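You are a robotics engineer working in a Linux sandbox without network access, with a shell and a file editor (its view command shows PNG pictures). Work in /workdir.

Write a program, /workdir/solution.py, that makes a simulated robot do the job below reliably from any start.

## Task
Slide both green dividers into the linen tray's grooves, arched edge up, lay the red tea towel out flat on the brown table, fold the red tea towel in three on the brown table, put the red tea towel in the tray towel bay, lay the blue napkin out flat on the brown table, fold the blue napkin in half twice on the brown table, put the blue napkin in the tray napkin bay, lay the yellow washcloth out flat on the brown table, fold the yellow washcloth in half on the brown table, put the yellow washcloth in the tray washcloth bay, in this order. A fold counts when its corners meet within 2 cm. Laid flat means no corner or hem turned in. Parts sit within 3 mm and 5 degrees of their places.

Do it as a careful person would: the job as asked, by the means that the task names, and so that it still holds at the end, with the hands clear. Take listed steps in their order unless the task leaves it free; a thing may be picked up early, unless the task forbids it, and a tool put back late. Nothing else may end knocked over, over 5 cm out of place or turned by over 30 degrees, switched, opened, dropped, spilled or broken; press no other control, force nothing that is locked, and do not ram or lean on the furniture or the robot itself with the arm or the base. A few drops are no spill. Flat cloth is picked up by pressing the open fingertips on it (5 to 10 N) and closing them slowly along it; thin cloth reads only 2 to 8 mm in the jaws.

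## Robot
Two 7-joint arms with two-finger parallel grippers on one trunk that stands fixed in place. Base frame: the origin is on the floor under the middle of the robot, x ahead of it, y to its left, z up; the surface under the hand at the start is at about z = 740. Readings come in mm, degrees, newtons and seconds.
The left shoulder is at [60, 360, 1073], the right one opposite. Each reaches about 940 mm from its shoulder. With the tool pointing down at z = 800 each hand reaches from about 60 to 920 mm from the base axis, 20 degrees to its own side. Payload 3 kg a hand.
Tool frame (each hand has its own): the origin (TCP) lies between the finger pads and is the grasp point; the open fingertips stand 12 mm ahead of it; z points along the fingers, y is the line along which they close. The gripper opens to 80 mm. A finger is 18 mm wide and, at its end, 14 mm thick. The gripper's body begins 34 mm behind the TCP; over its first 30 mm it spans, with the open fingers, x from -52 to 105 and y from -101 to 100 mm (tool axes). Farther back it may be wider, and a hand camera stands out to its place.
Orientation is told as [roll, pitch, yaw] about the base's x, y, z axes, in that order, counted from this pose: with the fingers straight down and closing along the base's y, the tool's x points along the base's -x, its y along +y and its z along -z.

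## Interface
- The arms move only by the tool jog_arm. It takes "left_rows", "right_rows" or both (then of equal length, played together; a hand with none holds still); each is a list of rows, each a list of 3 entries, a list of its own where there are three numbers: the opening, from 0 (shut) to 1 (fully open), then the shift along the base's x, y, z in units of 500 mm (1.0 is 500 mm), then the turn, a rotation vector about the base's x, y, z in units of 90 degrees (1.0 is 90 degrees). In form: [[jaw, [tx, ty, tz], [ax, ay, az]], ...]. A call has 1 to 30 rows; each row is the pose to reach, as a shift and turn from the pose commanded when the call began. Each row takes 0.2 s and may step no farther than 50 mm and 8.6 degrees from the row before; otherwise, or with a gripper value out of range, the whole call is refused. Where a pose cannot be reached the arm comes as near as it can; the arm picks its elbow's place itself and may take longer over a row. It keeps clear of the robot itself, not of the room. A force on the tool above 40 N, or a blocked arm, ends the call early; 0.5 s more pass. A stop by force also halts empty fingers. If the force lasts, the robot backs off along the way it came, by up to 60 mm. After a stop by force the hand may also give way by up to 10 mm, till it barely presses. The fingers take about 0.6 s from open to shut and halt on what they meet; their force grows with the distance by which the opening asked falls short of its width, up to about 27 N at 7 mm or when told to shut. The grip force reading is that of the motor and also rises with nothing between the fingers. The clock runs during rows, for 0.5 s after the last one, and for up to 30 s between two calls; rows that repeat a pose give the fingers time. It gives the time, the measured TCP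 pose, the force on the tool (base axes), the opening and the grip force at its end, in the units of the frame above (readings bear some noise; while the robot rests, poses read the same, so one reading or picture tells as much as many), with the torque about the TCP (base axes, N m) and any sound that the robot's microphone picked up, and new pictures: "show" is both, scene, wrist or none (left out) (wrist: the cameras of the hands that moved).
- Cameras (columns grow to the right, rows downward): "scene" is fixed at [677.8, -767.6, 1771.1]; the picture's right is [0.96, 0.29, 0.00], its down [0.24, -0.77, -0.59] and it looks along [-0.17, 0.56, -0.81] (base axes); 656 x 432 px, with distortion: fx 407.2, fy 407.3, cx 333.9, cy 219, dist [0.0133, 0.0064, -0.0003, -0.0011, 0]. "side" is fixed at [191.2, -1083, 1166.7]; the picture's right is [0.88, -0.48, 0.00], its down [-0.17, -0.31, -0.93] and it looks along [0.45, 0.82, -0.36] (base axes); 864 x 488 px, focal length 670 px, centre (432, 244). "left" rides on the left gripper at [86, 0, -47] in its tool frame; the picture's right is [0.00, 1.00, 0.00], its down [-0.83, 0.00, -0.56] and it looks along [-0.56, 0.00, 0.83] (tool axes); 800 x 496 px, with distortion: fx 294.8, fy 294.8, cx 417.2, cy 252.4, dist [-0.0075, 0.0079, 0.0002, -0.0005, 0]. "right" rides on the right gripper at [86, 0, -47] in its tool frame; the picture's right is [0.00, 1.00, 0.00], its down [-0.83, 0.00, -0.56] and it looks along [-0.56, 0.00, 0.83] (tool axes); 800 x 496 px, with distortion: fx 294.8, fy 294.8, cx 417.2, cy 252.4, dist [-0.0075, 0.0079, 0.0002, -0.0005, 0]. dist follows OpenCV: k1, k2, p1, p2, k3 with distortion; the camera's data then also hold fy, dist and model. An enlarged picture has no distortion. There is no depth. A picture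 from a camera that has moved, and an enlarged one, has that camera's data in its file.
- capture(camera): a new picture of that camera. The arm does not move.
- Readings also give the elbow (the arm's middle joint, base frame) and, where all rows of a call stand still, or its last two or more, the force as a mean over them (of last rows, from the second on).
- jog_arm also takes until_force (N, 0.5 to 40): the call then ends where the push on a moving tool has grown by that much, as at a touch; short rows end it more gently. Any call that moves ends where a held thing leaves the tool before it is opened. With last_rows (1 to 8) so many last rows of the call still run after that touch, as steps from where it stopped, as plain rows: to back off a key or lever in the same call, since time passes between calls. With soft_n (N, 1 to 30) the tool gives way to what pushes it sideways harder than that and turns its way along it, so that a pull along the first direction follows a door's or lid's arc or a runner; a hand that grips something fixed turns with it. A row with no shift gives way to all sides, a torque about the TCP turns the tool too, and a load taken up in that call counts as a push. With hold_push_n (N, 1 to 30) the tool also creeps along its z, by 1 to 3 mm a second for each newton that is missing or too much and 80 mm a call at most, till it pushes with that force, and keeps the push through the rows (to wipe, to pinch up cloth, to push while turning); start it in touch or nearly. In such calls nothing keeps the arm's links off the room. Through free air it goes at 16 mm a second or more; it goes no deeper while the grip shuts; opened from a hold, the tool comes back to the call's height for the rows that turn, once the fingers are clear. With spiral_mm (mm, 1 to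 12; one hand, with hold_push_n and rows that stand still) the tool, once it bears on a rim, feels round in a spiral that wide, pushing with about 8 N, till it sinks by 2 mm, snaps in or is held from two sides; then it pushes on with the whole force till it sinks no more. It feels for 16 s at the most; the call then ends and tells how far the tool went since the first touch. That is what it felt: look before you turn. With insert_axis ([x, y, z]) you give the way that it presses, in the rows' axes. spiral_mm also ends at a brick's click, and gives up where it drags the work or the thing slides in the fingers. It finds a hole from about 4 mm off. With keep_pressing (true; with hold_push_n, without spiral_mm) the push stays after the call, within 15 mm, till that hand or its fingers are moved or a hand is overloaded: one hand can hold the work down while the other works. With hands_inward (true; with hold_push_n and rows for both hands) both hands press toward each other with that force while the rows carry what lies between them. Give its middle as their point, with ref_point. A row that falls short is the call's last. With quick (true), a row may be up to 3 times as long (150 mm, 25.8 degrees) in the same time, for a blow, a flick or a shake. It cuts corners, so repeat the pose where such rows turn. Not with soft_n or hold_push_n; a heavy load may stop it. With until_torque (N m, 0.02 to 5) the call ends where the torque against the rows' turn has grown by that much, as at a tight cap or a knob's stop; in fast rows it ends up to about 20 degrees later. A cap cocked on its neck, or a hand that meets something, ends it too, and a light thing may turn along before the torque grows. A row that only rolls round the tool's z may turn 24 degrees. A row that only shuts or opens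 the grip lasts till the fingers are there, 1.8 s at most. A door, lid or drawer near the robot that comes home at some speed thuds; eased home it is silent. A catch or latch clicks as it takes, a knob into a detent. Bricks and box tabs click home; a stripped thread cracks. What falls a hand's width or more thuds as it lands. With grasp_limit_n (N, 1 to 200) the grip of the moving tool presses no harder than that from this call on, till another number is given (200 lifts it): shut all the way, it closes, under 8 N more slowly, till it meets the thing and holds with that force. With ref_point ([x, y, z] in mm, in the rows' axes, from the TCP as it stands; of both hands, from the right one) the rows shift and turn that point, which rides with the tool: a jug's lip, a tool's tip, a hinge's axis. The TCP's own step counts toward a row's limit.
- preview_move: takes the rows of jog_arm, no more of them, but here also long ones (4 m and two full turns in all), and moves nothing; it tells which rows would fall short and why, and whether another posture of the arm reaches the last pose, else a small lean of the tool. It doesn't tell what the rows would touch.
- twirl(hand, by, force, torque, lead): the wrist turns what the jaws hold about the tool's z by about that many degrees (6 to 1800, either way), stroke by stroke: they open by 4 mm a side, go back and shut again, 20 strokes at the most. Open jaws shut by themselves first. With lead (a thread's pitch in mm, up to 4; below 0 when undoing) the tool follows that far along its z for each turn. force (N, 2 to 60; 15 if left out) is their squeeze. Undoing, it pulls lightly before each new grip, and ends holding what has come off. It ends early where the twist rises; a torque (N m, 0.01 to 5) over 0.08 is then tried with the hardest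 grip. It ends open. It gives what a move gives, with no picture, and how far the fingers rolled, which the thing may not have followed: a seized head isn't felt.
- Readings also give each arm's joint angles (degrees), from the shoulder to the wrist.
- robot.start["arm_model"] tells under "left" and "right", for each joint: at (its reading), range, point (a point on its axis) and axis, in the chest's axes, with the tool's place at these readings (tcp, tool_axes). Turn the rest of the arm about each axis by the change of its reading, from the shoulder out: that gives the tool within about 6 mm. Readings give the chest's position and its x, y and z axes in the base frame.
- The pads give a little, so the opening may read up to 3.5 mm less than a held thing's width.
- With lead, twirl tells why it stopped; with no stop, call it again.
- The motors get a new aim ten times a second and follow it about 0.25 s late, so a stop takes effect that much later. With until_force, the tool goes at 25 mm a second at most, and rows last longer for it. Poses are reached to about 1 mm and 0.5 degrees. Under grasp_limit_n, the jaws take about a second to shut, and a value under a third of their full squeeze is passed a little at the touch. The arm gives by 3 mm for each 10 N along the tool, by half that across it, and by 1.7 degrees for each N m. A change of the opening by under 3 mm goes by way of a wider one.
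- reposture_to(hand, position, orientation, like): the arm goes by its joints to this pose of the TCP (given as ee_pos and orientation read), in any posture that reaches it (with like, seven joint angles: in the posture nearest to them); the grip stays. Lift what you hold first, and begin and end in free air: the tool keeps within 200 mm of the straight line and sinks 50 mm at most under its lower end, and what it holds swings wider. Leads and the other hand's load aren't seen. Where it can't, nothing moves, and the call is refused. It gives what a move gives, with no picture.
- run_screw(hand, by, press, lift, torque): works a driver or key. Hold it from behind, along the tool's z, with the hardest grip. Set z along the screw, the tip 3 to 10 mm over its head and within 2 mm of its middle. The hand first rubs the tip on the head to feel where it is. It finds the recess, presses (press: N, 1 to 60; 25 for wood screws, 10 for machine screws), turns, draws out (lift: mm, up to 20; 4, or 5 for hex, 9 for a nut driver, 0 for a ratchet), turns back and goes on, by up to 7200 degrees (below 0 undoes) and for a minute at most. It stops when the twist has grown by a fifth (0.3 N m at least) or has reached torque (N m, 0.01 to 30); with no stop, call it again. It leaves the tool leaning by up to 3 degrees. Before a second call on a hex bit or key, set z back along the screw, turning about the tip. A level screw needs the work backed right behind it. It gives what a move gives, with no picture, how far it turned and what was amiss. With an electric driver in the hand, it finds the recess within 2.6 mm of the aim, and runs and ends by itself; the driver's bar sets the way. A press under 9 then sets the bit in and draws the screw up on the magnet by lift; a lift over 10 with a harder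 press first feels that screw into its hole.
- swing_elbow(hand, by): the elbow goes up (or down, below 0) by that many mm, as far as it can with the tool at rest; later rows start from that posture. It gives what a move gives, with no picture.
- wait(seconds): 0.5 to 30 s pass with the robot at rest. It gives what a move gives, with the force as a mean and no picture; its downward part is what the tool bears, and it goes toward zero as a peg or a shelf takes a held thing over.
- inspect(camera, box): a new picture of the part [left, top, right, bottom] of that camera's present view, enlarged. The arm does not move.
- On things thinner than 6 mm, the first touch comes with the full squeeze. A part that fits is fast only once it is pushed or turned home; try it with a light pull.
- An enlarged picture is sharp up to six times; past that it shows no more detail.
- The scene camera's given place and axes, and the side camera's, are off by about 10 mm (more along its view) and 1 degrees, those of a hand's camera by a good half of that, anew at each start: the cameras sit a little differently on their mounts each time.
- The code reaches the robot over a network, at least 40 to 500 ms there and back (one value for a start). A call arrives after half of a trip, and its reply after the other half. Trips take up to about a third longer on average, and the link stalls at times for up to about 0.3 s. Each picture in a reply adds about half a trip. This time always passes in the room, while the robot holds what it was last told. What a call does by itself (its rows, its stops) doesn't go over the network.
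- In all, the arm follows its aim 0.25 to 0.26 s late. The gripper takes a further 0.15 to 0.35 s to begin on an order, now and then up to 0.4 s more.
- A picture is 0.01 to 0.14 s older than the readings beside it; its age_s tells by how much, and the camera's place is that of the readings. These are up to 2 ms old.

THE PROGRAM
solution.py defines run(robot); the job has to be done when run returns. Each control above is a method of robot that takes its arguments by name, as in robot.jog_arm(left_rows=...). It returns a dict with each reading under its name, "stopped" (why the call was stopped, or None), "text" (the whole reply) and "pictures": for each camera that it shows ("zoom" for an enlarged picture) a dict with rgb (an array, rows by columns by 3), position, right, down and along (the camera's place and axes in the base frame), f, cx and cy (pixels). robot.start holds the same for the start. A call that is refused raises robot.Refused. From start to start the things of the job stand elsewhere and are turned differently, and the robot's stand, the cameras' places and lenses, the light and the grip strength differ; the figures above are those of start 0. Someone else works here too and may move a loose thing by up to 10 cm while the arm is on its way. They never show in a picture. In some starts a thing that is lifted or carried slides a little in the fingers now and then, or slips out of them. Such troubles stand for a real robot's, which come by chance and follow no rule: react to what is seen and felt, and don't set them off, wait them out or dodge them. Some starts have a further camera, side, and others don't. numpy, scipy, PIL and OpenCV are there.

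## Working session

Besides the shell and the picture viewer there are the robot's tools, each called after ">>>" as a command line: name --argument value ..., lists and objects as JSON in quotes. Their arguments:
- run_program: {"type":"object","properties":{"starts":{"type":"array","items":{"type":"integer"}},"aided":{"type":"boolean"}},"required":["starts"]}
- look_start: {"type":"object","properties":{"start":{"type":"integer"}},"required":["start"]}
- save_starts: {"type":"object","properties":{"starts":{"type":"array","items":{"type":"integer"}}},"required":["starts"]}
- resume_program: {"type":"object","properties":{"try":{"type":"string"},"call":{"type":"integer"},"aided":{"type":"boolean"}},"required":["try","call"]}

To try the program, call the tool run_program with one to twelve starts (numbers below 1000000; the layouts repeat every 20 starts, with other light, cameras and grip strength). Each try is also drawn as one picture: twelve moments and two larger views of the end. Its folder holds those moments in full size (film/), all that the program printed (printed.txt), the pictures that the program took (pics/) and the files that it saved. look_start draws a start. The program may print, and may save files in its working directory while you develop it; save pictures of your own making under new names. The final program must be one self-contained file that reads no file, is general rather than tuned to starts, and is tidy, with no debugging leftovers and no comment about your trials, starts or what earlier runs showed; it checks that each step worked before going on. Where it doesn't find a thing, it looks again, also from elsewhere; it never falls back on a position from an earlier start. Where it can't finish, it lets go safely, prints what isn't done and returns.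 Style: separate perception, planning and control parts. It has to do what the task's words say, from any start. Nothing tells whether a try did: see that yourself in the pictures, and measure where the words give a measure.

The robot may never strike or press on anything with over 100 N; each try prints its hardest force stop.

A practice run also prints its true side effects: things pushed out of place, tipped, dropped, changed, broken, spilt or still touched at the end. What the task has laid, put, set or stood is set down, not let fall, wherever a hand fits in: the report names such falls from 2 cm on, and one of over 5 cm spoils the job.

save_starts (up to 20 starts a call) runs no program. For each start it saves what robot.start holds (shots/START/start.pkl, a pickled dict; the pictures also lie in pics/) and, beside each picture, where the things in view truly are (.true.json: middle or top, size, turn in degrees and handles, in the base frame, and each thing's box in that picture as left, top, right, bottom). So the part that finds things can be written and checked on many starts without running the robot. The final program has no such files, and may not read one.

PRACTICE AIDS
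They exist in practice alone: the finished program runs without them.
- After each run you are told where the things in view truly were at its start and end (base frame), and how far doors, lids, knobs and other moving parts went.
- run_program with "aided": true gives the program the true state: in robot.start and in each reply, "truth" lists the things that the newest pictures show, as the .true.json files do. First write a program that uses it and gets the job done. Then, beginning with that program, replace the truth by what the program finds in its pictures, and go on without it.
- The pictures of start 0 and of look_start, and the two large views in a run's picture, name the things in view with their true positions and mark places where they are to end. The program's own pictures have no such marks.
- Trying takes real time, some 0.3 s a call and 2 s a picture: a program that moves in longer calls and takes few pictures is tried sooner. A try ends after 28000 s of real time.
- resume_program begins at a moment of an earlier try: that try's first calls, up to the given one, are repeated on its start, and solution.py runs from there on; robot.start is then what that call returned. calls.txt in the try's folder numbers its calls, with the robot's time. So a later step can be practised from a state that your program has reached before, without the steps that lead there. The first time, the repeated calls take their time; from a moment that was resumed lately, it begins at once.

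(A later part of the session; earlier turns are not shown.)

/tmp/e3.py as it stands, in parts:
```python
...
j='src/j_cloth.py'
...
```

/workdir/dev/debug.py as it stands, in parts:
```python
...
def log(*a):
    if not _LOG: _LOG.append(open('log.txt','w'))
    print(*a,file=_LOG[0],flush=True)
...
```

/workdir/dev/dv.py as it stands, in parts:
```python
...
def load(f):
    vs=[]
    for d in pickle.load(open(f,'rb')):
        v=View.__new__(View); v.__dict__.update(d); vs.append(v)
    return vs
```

>>> run_program --starts '[0,1,2,4]' --aided true

```text
start 0: the program ran to its end; ended at 38 s after 15 calls; force stops 0; side effects: guest napkin is still touched; picture: runs/027_start0/film.png
truly, at the start (base frame, mm): tray divider middle [779.0, -143.0, 771.0], turned 1.0 degrees; tray divider middle [827.0, -142.0, 771.0], turned 1.0 degrees; red tea towel middle [449.0, 341.0, 761.0]; brown table top [655.0, -60.0, 740.0], turned 90.0 degrees; tray towel bay top [434.0, -480.0, 748.0], turned 90.0 degrees; blue napkin middle [675.0, 374.0, 756.0]; tray napkin bay top [625.0, -480.0, 748.0], turned 90.0 degrees; yellow washcloth middle [716.0, 123.0, 758.0]; tray washcloth bay top [817.0, -480.0, 748.0], turned 90.0 degrees; slotted rest middle [803.0, -142.0, 750.0], turned -89.0 degrees; linen tray middle [625.0, -480.0, 762.0], turned 0.0 degrees
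truly, at the end (base frame, mm): tray divider middle [779.0, -143.0, 771.0], turned 1.0 degrees; tray divider middle [827.0, -142.0, 771.0], turned 1.0 degrees; red tea towel middle [449.0, 341.0, 761.0]; brown table top [655.0, -60.0, 740.0], turned 90.0 degrees; tray towel bay top [434.0, -480.0, 748.0], turned 90.0 degrees; blue napkin middle [669.0, 368.0, 820.0]; tray napkin bay top [625.0, -480.0, 748.0], turned 90.0 degrees; yellow washcloth middle [716.0, 123.0, 758.0]; tray washcloth bay top [817.0, -480.0, 748.0], turned 90.0 degrees; linen tray middle [625.0, -480.0, 762.0], turned 0.0 degrees
empty 0.5 0.0/20.2 0.1/21.2 | empty 1.2 0.0/21.7 0.1/21.1 | empty 2.0 1.8/0.0 2.1/0.1 | empty 4.0 3.9/0.1 4.0/0.0 | empty 0.0 0.0/20.5 0.0/21.3 | 11 11.1/2.0 0.0/21.2 | 7.6 7.8/2.4 0.0/20.8 | 4.2 4.5/0.8 0.0/21.4 | 0.8 2.5/27.6 0.0/21.3 | up 2.5/27.1 0.0/21.1 | shut 2.5/27.1 0.0/20.6 |

start 1: the program ran to its end; ended at 38 s after 15 calls; force stops 0; side effects: guest towel is still touched; picture: runs/027_start1/film.png
truly, at the start (base frame, mm): tray divider middle [652.0, -155.0, 771.0], turned 9.0 degrees; tray divider middle [699.0, -147.0, 771.0], turned 9.0 degrees; red tea towel middle [449.0, 341.0, 761.0]; brown table top [655.0, -60.0, 740.0], turned 90.0 degrees; tray towel bay top [434.0, -480.0, 748.0], turned 90.0 degrees; blue napkin middle [675.0, 374.0, 756.0]; tray napkin bay top [625.0, -480.0, 748.0], turned 90.0 degrees; yellow washcloth middle [716.0, 123.0, 758.0]; tray washcloth bay top [817.0, -480.0, 748.0], turned 90.0 degrees; slotted rest middle [675.0, -151.0, 750.0], turned -81.0 degrees; linen tray middle [625.0, -480.0, 762.0], turned 0.0 degrees
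truly, at the end (base frame, mm): tray divider middle [652.0, -155.0, 771.0], turned 9.0 degrees; tray divider middle [699.0, -147.0, 771.0], turned 9.0 degrees; red tea towel middle [442.0, 344.0, 834.0]; brown table top [655.0, -60.0, 740.0], turned 90.0 degrees; tray towel bay top [434.0, -480.0, 748.0], turned 90.0 degrees; blue napkin middle [675.0, 374.0, 756.0]; tray napkin bay top [625.0, -480.0, 748.0], turned 90.0 degrees; yellow washcloth middle [716.0, 123.0, 758.0]; tray washcloth bay top [817.0, -480.0, 748.0], turned 90.0 degrees; linen tray middle [625.0, -480.0, 762.0], turned 0.0 degrees
empty 0.5 0.1/20.6 0.1/17.9 | empty 1.2 0.1/20.5 0.1/20.2 | empty 2.0 2.0/0.0 2.1/0.1 | empty 4.0 3.9/0.0 3.8/0.1 | empty 0.0 0.0/20.8 0.3/20.2 | 11 11.3/1.6 0.3/20.8 | 7.6 7.3/1.1 0.3/20.4 | 4.2 4.0/2.4 0.3/20.0 | 0.8 3.1/25.6 0.3/20.7 | up 3.1/25.6 0.3/20.1 | shut 3.1/25.7 0.3/20.5 |

start 2: the program ran to its end; ended at 22 s after 10 calls; force stops 0; side effects: guest napkin is still touched; picture: runs/027_start2/film.png
truly, at the start (base frame, mm): tray divider middle [682.0, -152.0, 771.0], turned 24.0 degrees; tray divider middle [726.0, -133.0, 771.0], turned 24.0 degrees; red tea towel middle [449.0, 341.0, 761.0]; brown table top [655.0, -60.0, 740.0], turned 90.0 degrees; tray towel bay top [434.0, -480.0, 748.0], turned 90.0 degrees; blue napkin middle [675.0, 374.0, 756.0]; tray napkin bay top [625.0, -480.0, 748.0], turned 90.0 degrees; yellow washcloth middle [716.0, 123.0, 758.0]; tray washcloth bay top [817.0, -480.0, 748.0], turned 90.0 degrees; slotted rest middle [704.0, -142.0, 750.0], turned -66.0 degrees; linen tray middle [625.0, -480.0, 762.0], turned 0.0 degrees
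truly, at the end (base frame, mm): tray divider middle [682.0, -152.0, 771.0], turned 24.0 degrees; tray divider middle [726.0, -133.0, 771.0], turned 24.0 degrees; red tea towel middle [449.0, 341.0, 761.0]; brown table top [655.0, -60.0, 740.0], turned 90.0 degrees; tray towel bay top [434.0, -480.0, 748.0], turned 90.0 degrees; blue napkin middle [676.0, 377.0, 856.0]; tray napkin bay top [625.0, -480.0, 748.0], turned 90.0 degrees; yellow washcloth middle [716.0, 123.0, 758.0]; tray washcloth bay top [817.0, -480.0, 748.0], turned 90.0 degrees; linen tray middle [625.0, -480.0, 762.0], turned 0.0 degrees
11 12.6/9.4 80.1/0.0 | 7.6 11.3/19.4 80.1/0.1 | 4.2 4.3/1.6 80.1/0.1 | 0.8 2.9/41.9 80.1/0.0 | up 2.9/41.7 80.1/0.1 | shut 2.9/41.8 80.1/0.1 |

start 4: the program ran to its end; ended at 29 s after 10 calls; force stops 0; side effects: guest napkin is still touched; picture: runs/027_start4/film.png
truly, at the start (base frame, mm): tray divider middle [728.0, -74.0, 771.0], turned -1.0 degrees; tray divider middle [776.0, -75.0, 771.0], turned -1.0 degrees; red tea towel middle [399.0, 390.0, 761.0]; brown table top [605.0, -10.0, 740.0], turned 90.0 degrees; tray towel bay top [384.0, -430.0, 748.0], turned 90.0 degrees; blue napkin middle [625.0, 424.0, 756.0]; tray napkin bay top [575.0, -430.0, 748.0], turned 90.0 degrees; yellow washcloth middle [666.0, 172.0, 758.0]; tray washcloth bay top [767.0, -430.0, 748.0], turned 90.0 degrees; linen tray middle [575.0, -430.0, 762.0], turned 0.0 degrees; slotted rest middle [752.0, -75.0, 750.0], turned -91.0 degrees
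truly, at the end (base frame, mm): tray divider middle [728.0, -74.0, 771.0], turned -1.0 degrees; tray divider middle [776.0, -75.0, 771.0], turned -1.0 degrees; red tea towel middle [399.0, 390.0, 761.0]; brown table top [605.0, -10.0, 740.0], turned 90.0 degrees; tray towel bay top [384.0, -430.0, 748.0], turned 90.0 degrees; blue napkin middle [655.0, 407.0, 817.0]; tray napkin bay top [575.0, -430.0, 748.0], turned 90.0 degrees; yellow washcloth middle [666.0, 172.0, 758.0]; tray washcloth bay top [767.0, -430.0, 748.0], turned 90.0 degrees; linen tray middle [575.0, -430.0, 762.0], turned 0.0 degrees
11 11.2/1.0 79.7/0.0 | 7.6 7.2/0.0 79.7/0.1 | 4.2 3.9/0.2 79.7/0.0 | 0.8 2.4/11.2 79.7/0.0 | up 2.4/10.9 79.7/0.0 | shut 2.4/10.5 79.7/0.0 |
```

View /workdir/v/a.png

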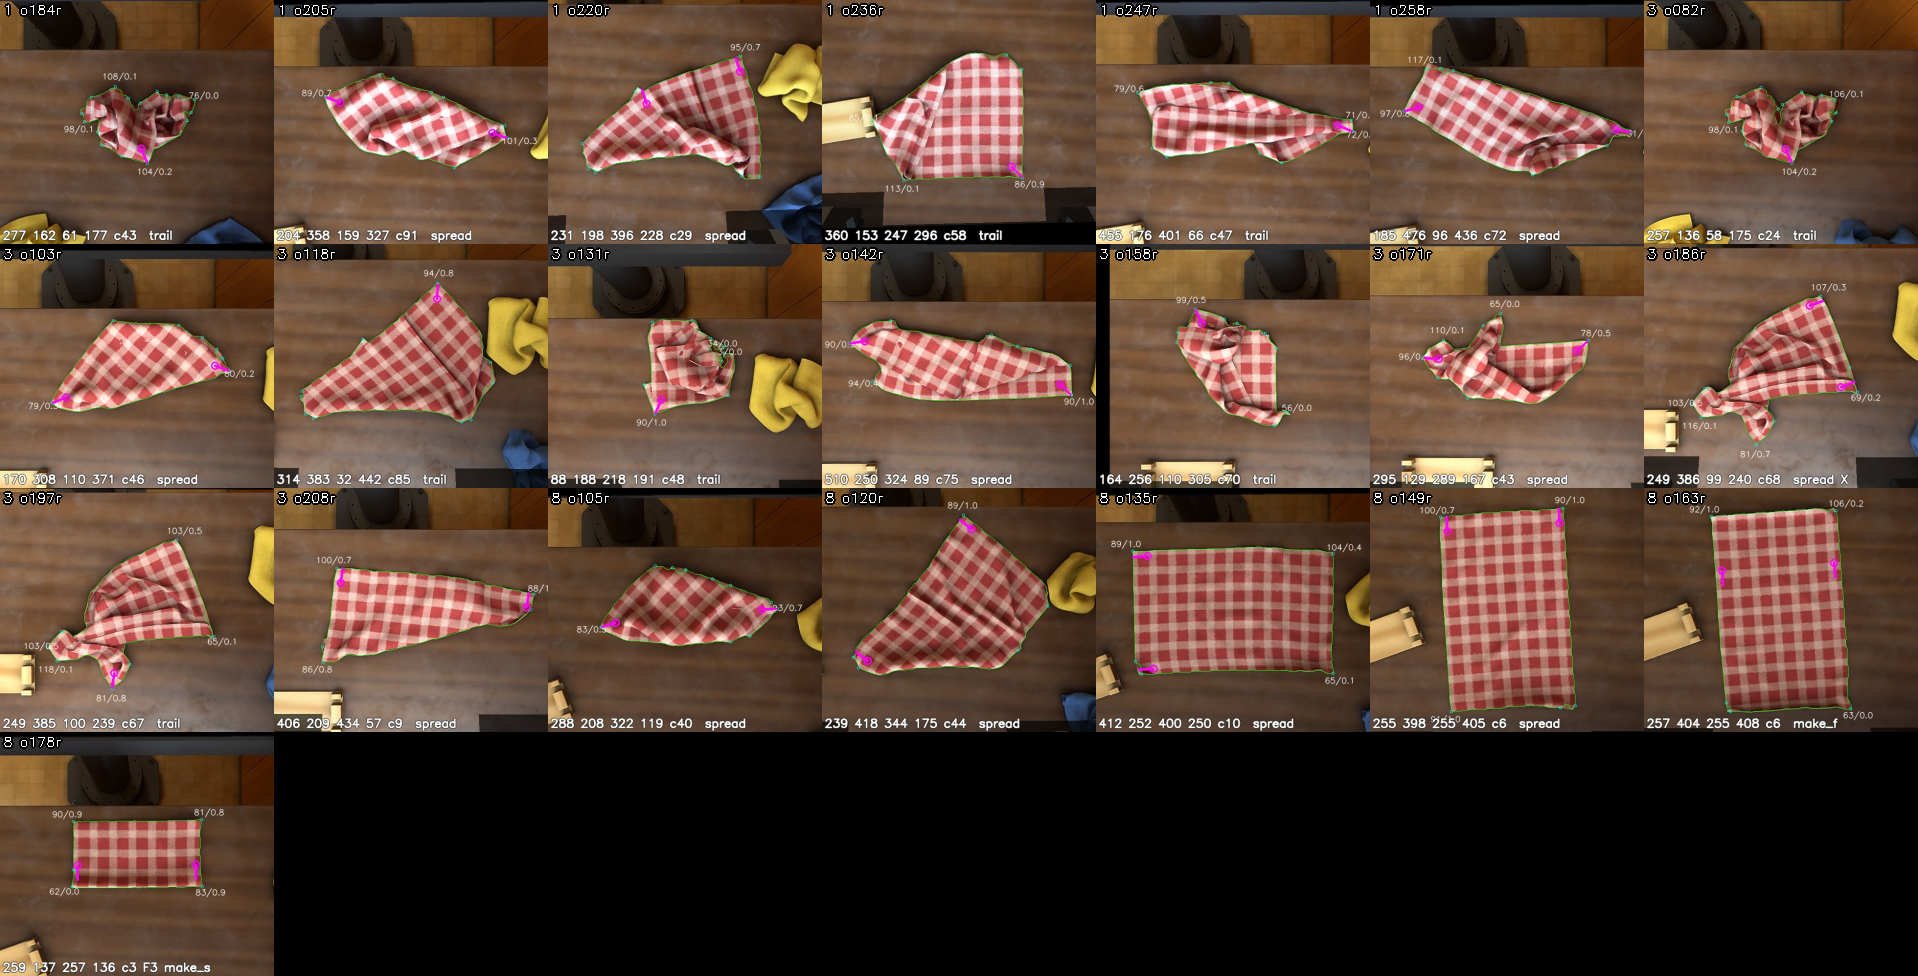

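View /workdir/v/b.png

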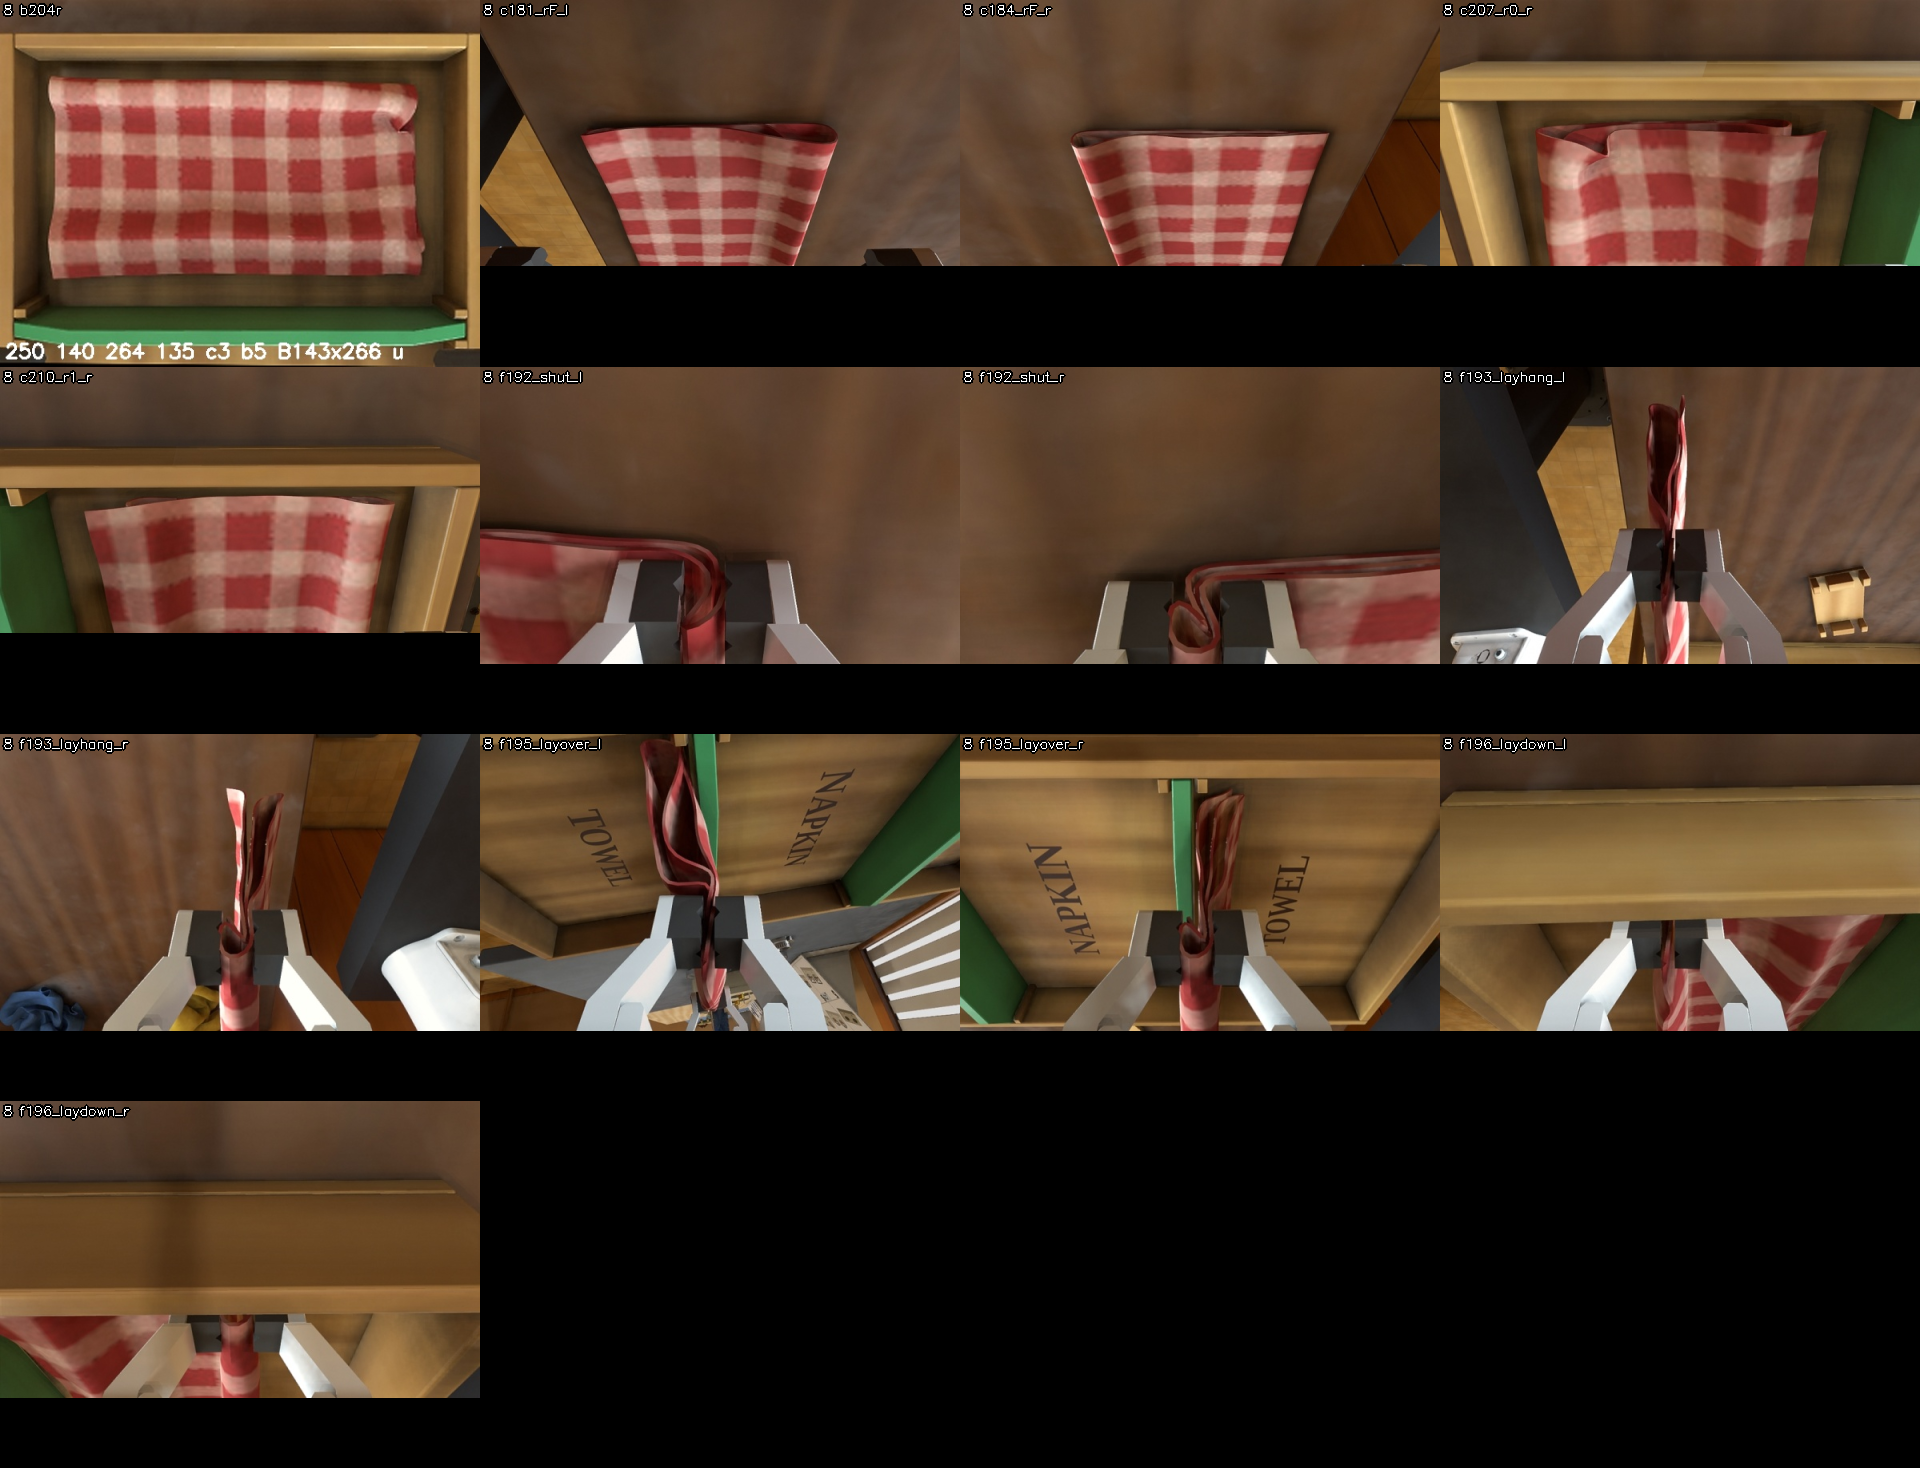

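```bash
cd /workdir; cat > dev/elb.py <<'E'
import re,glob,sys,collections
rows=[];n=collections.Counter()
for f in sorted(sum((glob.glob(f'/workdir/runs/{r}_start*/log.txt') for r in sys.argv[1:]),[])):
    prev=None
    for l in open(f):
        m=re.match(r'\[(\d+)\] (\S+) .* l:\[(.*?)\]\[(.*?)\] .*?J\[(.*?)\] E\[(.*?)\]',l)
        if not m: continue
        J=eval(m[5]);E=eval(m[6]); bad=E[1]>470 or abs(J[0])>85
        n[m[2]]+=1
        if bad and not prev[0]: rows.append((m[2],f.split('/')[-2].replace('_start','/'),m[1],'from',prev[1],prev[2],'to',[round(x) for x in eval(m[3])],round(eval(m[4])[2]),J,E[1],'STOP' if 'blocked' in l else ''))
        prev=(bad,[round(x) for x in eval(m[3])],J)
c=collections.Counter(r[0] for r in rows); print({k:(v,n[k]) for k,v in c.items()}); seen=collections.Counter()
for r in sorted(rows):
    seen[r[0]]+=1
    if seen[r[0]]<7: print(*[str(x).replace(' ','') for x in r])
E
python3 dev/elb.py 022 025 026; sed -n 1,76p src/e_plan.py; python3 -c "
import pickle;s=pickle.load(open('shots/0/start.pkl','rb'));m=s['arm_model']['left'];print([j['range'] for j in m['joints']] if 'joints' in m else m.keys())"
```

```text
{'carry<drape': (18, 204), 'hand_over<take': (2, 9), 'carry<spread': (2, 438), 'pinch<spread': (1, 321)}
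carry<drape 022/1 157 from [249,65,908] (21,-21,40,166,50,33,-72) to [468,63,766] -90 (155,-47,-132,132,-66,23,-14) 417 
carry<drape 022/11 229 from [247,64,906] (28,-19,33,166,46,30,-70) to [467,68,764] -90 (155,-47,-132,132,-66,23,-15) 419 
carry<drape 022/3 232 from [245,66,909] (20,-23,42,166,51,34,-72) to [467,67,762] -90 (157,-46,-134,132,-64,21,-16) 412 
carry<drape 022/5 192 from [248,66,907] (22,-21,40,166,50,33,-72) to [469,66,763] -90 (156,-46,-132,132,-64,23,-16) 414 
carry<drape 022/9 164 from [249,65,911] (16,-23,45,165,52,36,-74) to [470,66,764] -90 (158,-45,-134,132,-63,21,-17) 406 
carry<drape 025/5 211 from [246,69,903] (25,-20,36,167,49,31,-72) to [462,68,766] -89 (156,-46,-132,133,-58,23,-20) 413 
carry<spread 022/4 259 from [400,305,1179] (-8,-41,13,139,9,81,-90) to [592,426,782] -147 (119,-46,-129,124,-60,40,-115) 561 
carry<spread 022/7 107 from [376,207,755] (22,19,5,154,53,18,-154) to [401,284,1052] -143 (45,-40,-30,154,-21,64,-113) 493 
hand_over<take 022/3 104 from [564,72,889] (81,33,-37,135,-128,64,89) to [494,72,890] -90 (86,27,-34,144,-123,71,88) 159 
hand_over<take 022/6 159 from [497,72,890] (85,27,-33,144,-123,71,88) to [426,285,1035] -37 (71,-42,-41,156,-66,76,30) 536 STOP
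pinch<spread 026/3 190 from [624,319,883] (3,19,2,124,-1,38,-154) to [624,318,882] -159 (-58,42,66,120,-51,52,-122) 521 STOP

# ======================================================================================
# Planning: reach, viewpoints and divider grasps
# ======================================================================================

def wrist_from_shoulder(hand, pose):
    """How far the wrist lies from the shoulder, along the tool and across it."""
    span = pose.at - WRIST_BACK * pose.axes[:, 2] - SHOULDER[hand]
    along = span @ pose.axes[:, 2]
    return vec(along, math.sqrt(max(span @ span - along ** 2, 0)) - WRIST_ASIDE)


def stretch(hand, pose):
    return size(wrist_from_shoulder(hand, pose))


def wrist_bend(hand, pose):
    """The reading of the sixth joint with the tool at this pose; it stops near zero."""
    reach = stretch(hand, pose)
    corner = np.clip((FOREARM ** 2 + reach ** 2 - UPPER_ARM ** 2) / (2 * FOREARM * reach), -1, 1)
    return heading(wrist_from_shoulder(hand, pose)) - math.degrees(math.acos(corner)) - 12.1


def cramped(hand, pose):
    return stretch(hand, pose) < ARM_FOLDED or wrist_bend(hand, pose) < 7


def reach_margin(hand, pose):
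    return ARM_LENGTH - stretch(hand, pose)


def within_reach(hand, pose):
    """The pose, moved in or out at its height if the arm cannot stretch or fold that far."""
    outward = unit(lifted(pose.at - WRIST_BACK * pose.axes[:, 2] - SHOULDER[hand], 0))
    for _ in range(8):
        now = stretch(hand, pose)
        if ARM_FOLDED - 6 <= now <= ARM_LENGTH - 4:
            break
        pose = Pose(pose.at + outward * (np.clip(now, ARM_FOLDED - 6, ARM_LENGTH - 4) - now), pose.axes)
    return pose


def easy_yaw(hand, at):
    """The yaw at which the last joint stands in the middle of its range."""
    return heading(at[:2] - SHOULDER[hand][:2]) + (-45 if hand == "left" else 45)


def twist(hand, pose):
    """How far the tool is turned from its easy yaw; the wrist allows about 160 either way."""
    forward = -pose.axes[:2, 0] - left_of(pose.axes[:2, 1])
    return (heading(forward) - easy_yaw(hand, pose.at) + 180) % 360 - 180


def feasible(hand, pose):
    return not cramped(hand, pose) and reach_margin(hand, pose) > 6 and abs(twist(hand, pose)) < 157


def upright_posture(model, chest, hand, pose):
    """The joint angles that give this tool pose with the elbow straight up."""
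    def miss(free):
        at, axes = vec(*model["tcp"]), np.transpose(model["tool_axes"])
        changes = np.insert(free, 2, 0) - model["at"]
        for point, axis, change in reversed(list(zip(model["point"], model["axis"], changes))):
            rotation = turn(axis, change)
            at, axes = point + rotation @ (at - point), rotation @ axes
        return np.r_[chest + at - pose.at, 200 * Rotation.from_matrix(axes @ pose.axes.T).as_rotvec()]

    bearing = heading(pose.at - SHOULDER[hand]) * model["axis"][0][2]
    guess = vec(bearing, 0, 110, 0, 70, -45 + twist(hand, pose) * model["axis"][6][2])
    return np.insert(least_squares(miss, guess).x, 2, 0)


def flipped(pose):
    """The same grasp with the two fingers changing places."""
    return Pose(pose.at, pose.axes * (-1, -1, 1))

dict_keys(['at', 'range', 'point', 'axis', 'slides', 'tcp', 'tool_axes'])
```

```bash
cd /workdir; ls; ls src dev; wc -l src/*.py
```

```text
__pycache__
dev
log.txt
pics
runs
shots
solution.py
src
start0
v
dev:
band.py
build.sh
cal2.py
cal_test.py
cl.py
col.py
crop.py
dbg2.py
dc.py
debug.py
dry.py
dv.py
e.sh
e1.py
e2.py
e3.py
e4.py
e5.py
e6.py
ed.py
elb.py
ev.py
ev.sh
folds.py
keys.py
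lib0.py
lib1.py
mont.py
mounts.pkl
per1.py
pick.py
sheet.py
src_013
src_015
src_017
src_019
src_022
src_025
summ.py
t.py
w.py
x1.py
x10.py
x11.py
x12.py
x2.py
x3.py
x4.py
x5.py
x6.py
x7.py
x8.py
x9.py
xc.py

src:
a_base.py
b_camera.py
c_rigid.py
d_cloth.py
e_plan.py
f_cloth_plan.py
g_arms.py
h_scene.py
i_dividers.py
j_cloth.py
k_linen.py
z_job.py
  121 src/a_base.py
  141 src/b_camera.py
  214 src/c_rigid.py
  160 src/d_cloth.py
  185 src/e_plan.py
  325 src/f_cloth_plan.py
  155 src/g_arms.py
   73 src/h_scene.py
  188 src/i_dividers.py
  259 src/j_cloth.py
  151 src/k_linen.py
   20 src/z_job.py
 1992 total
```

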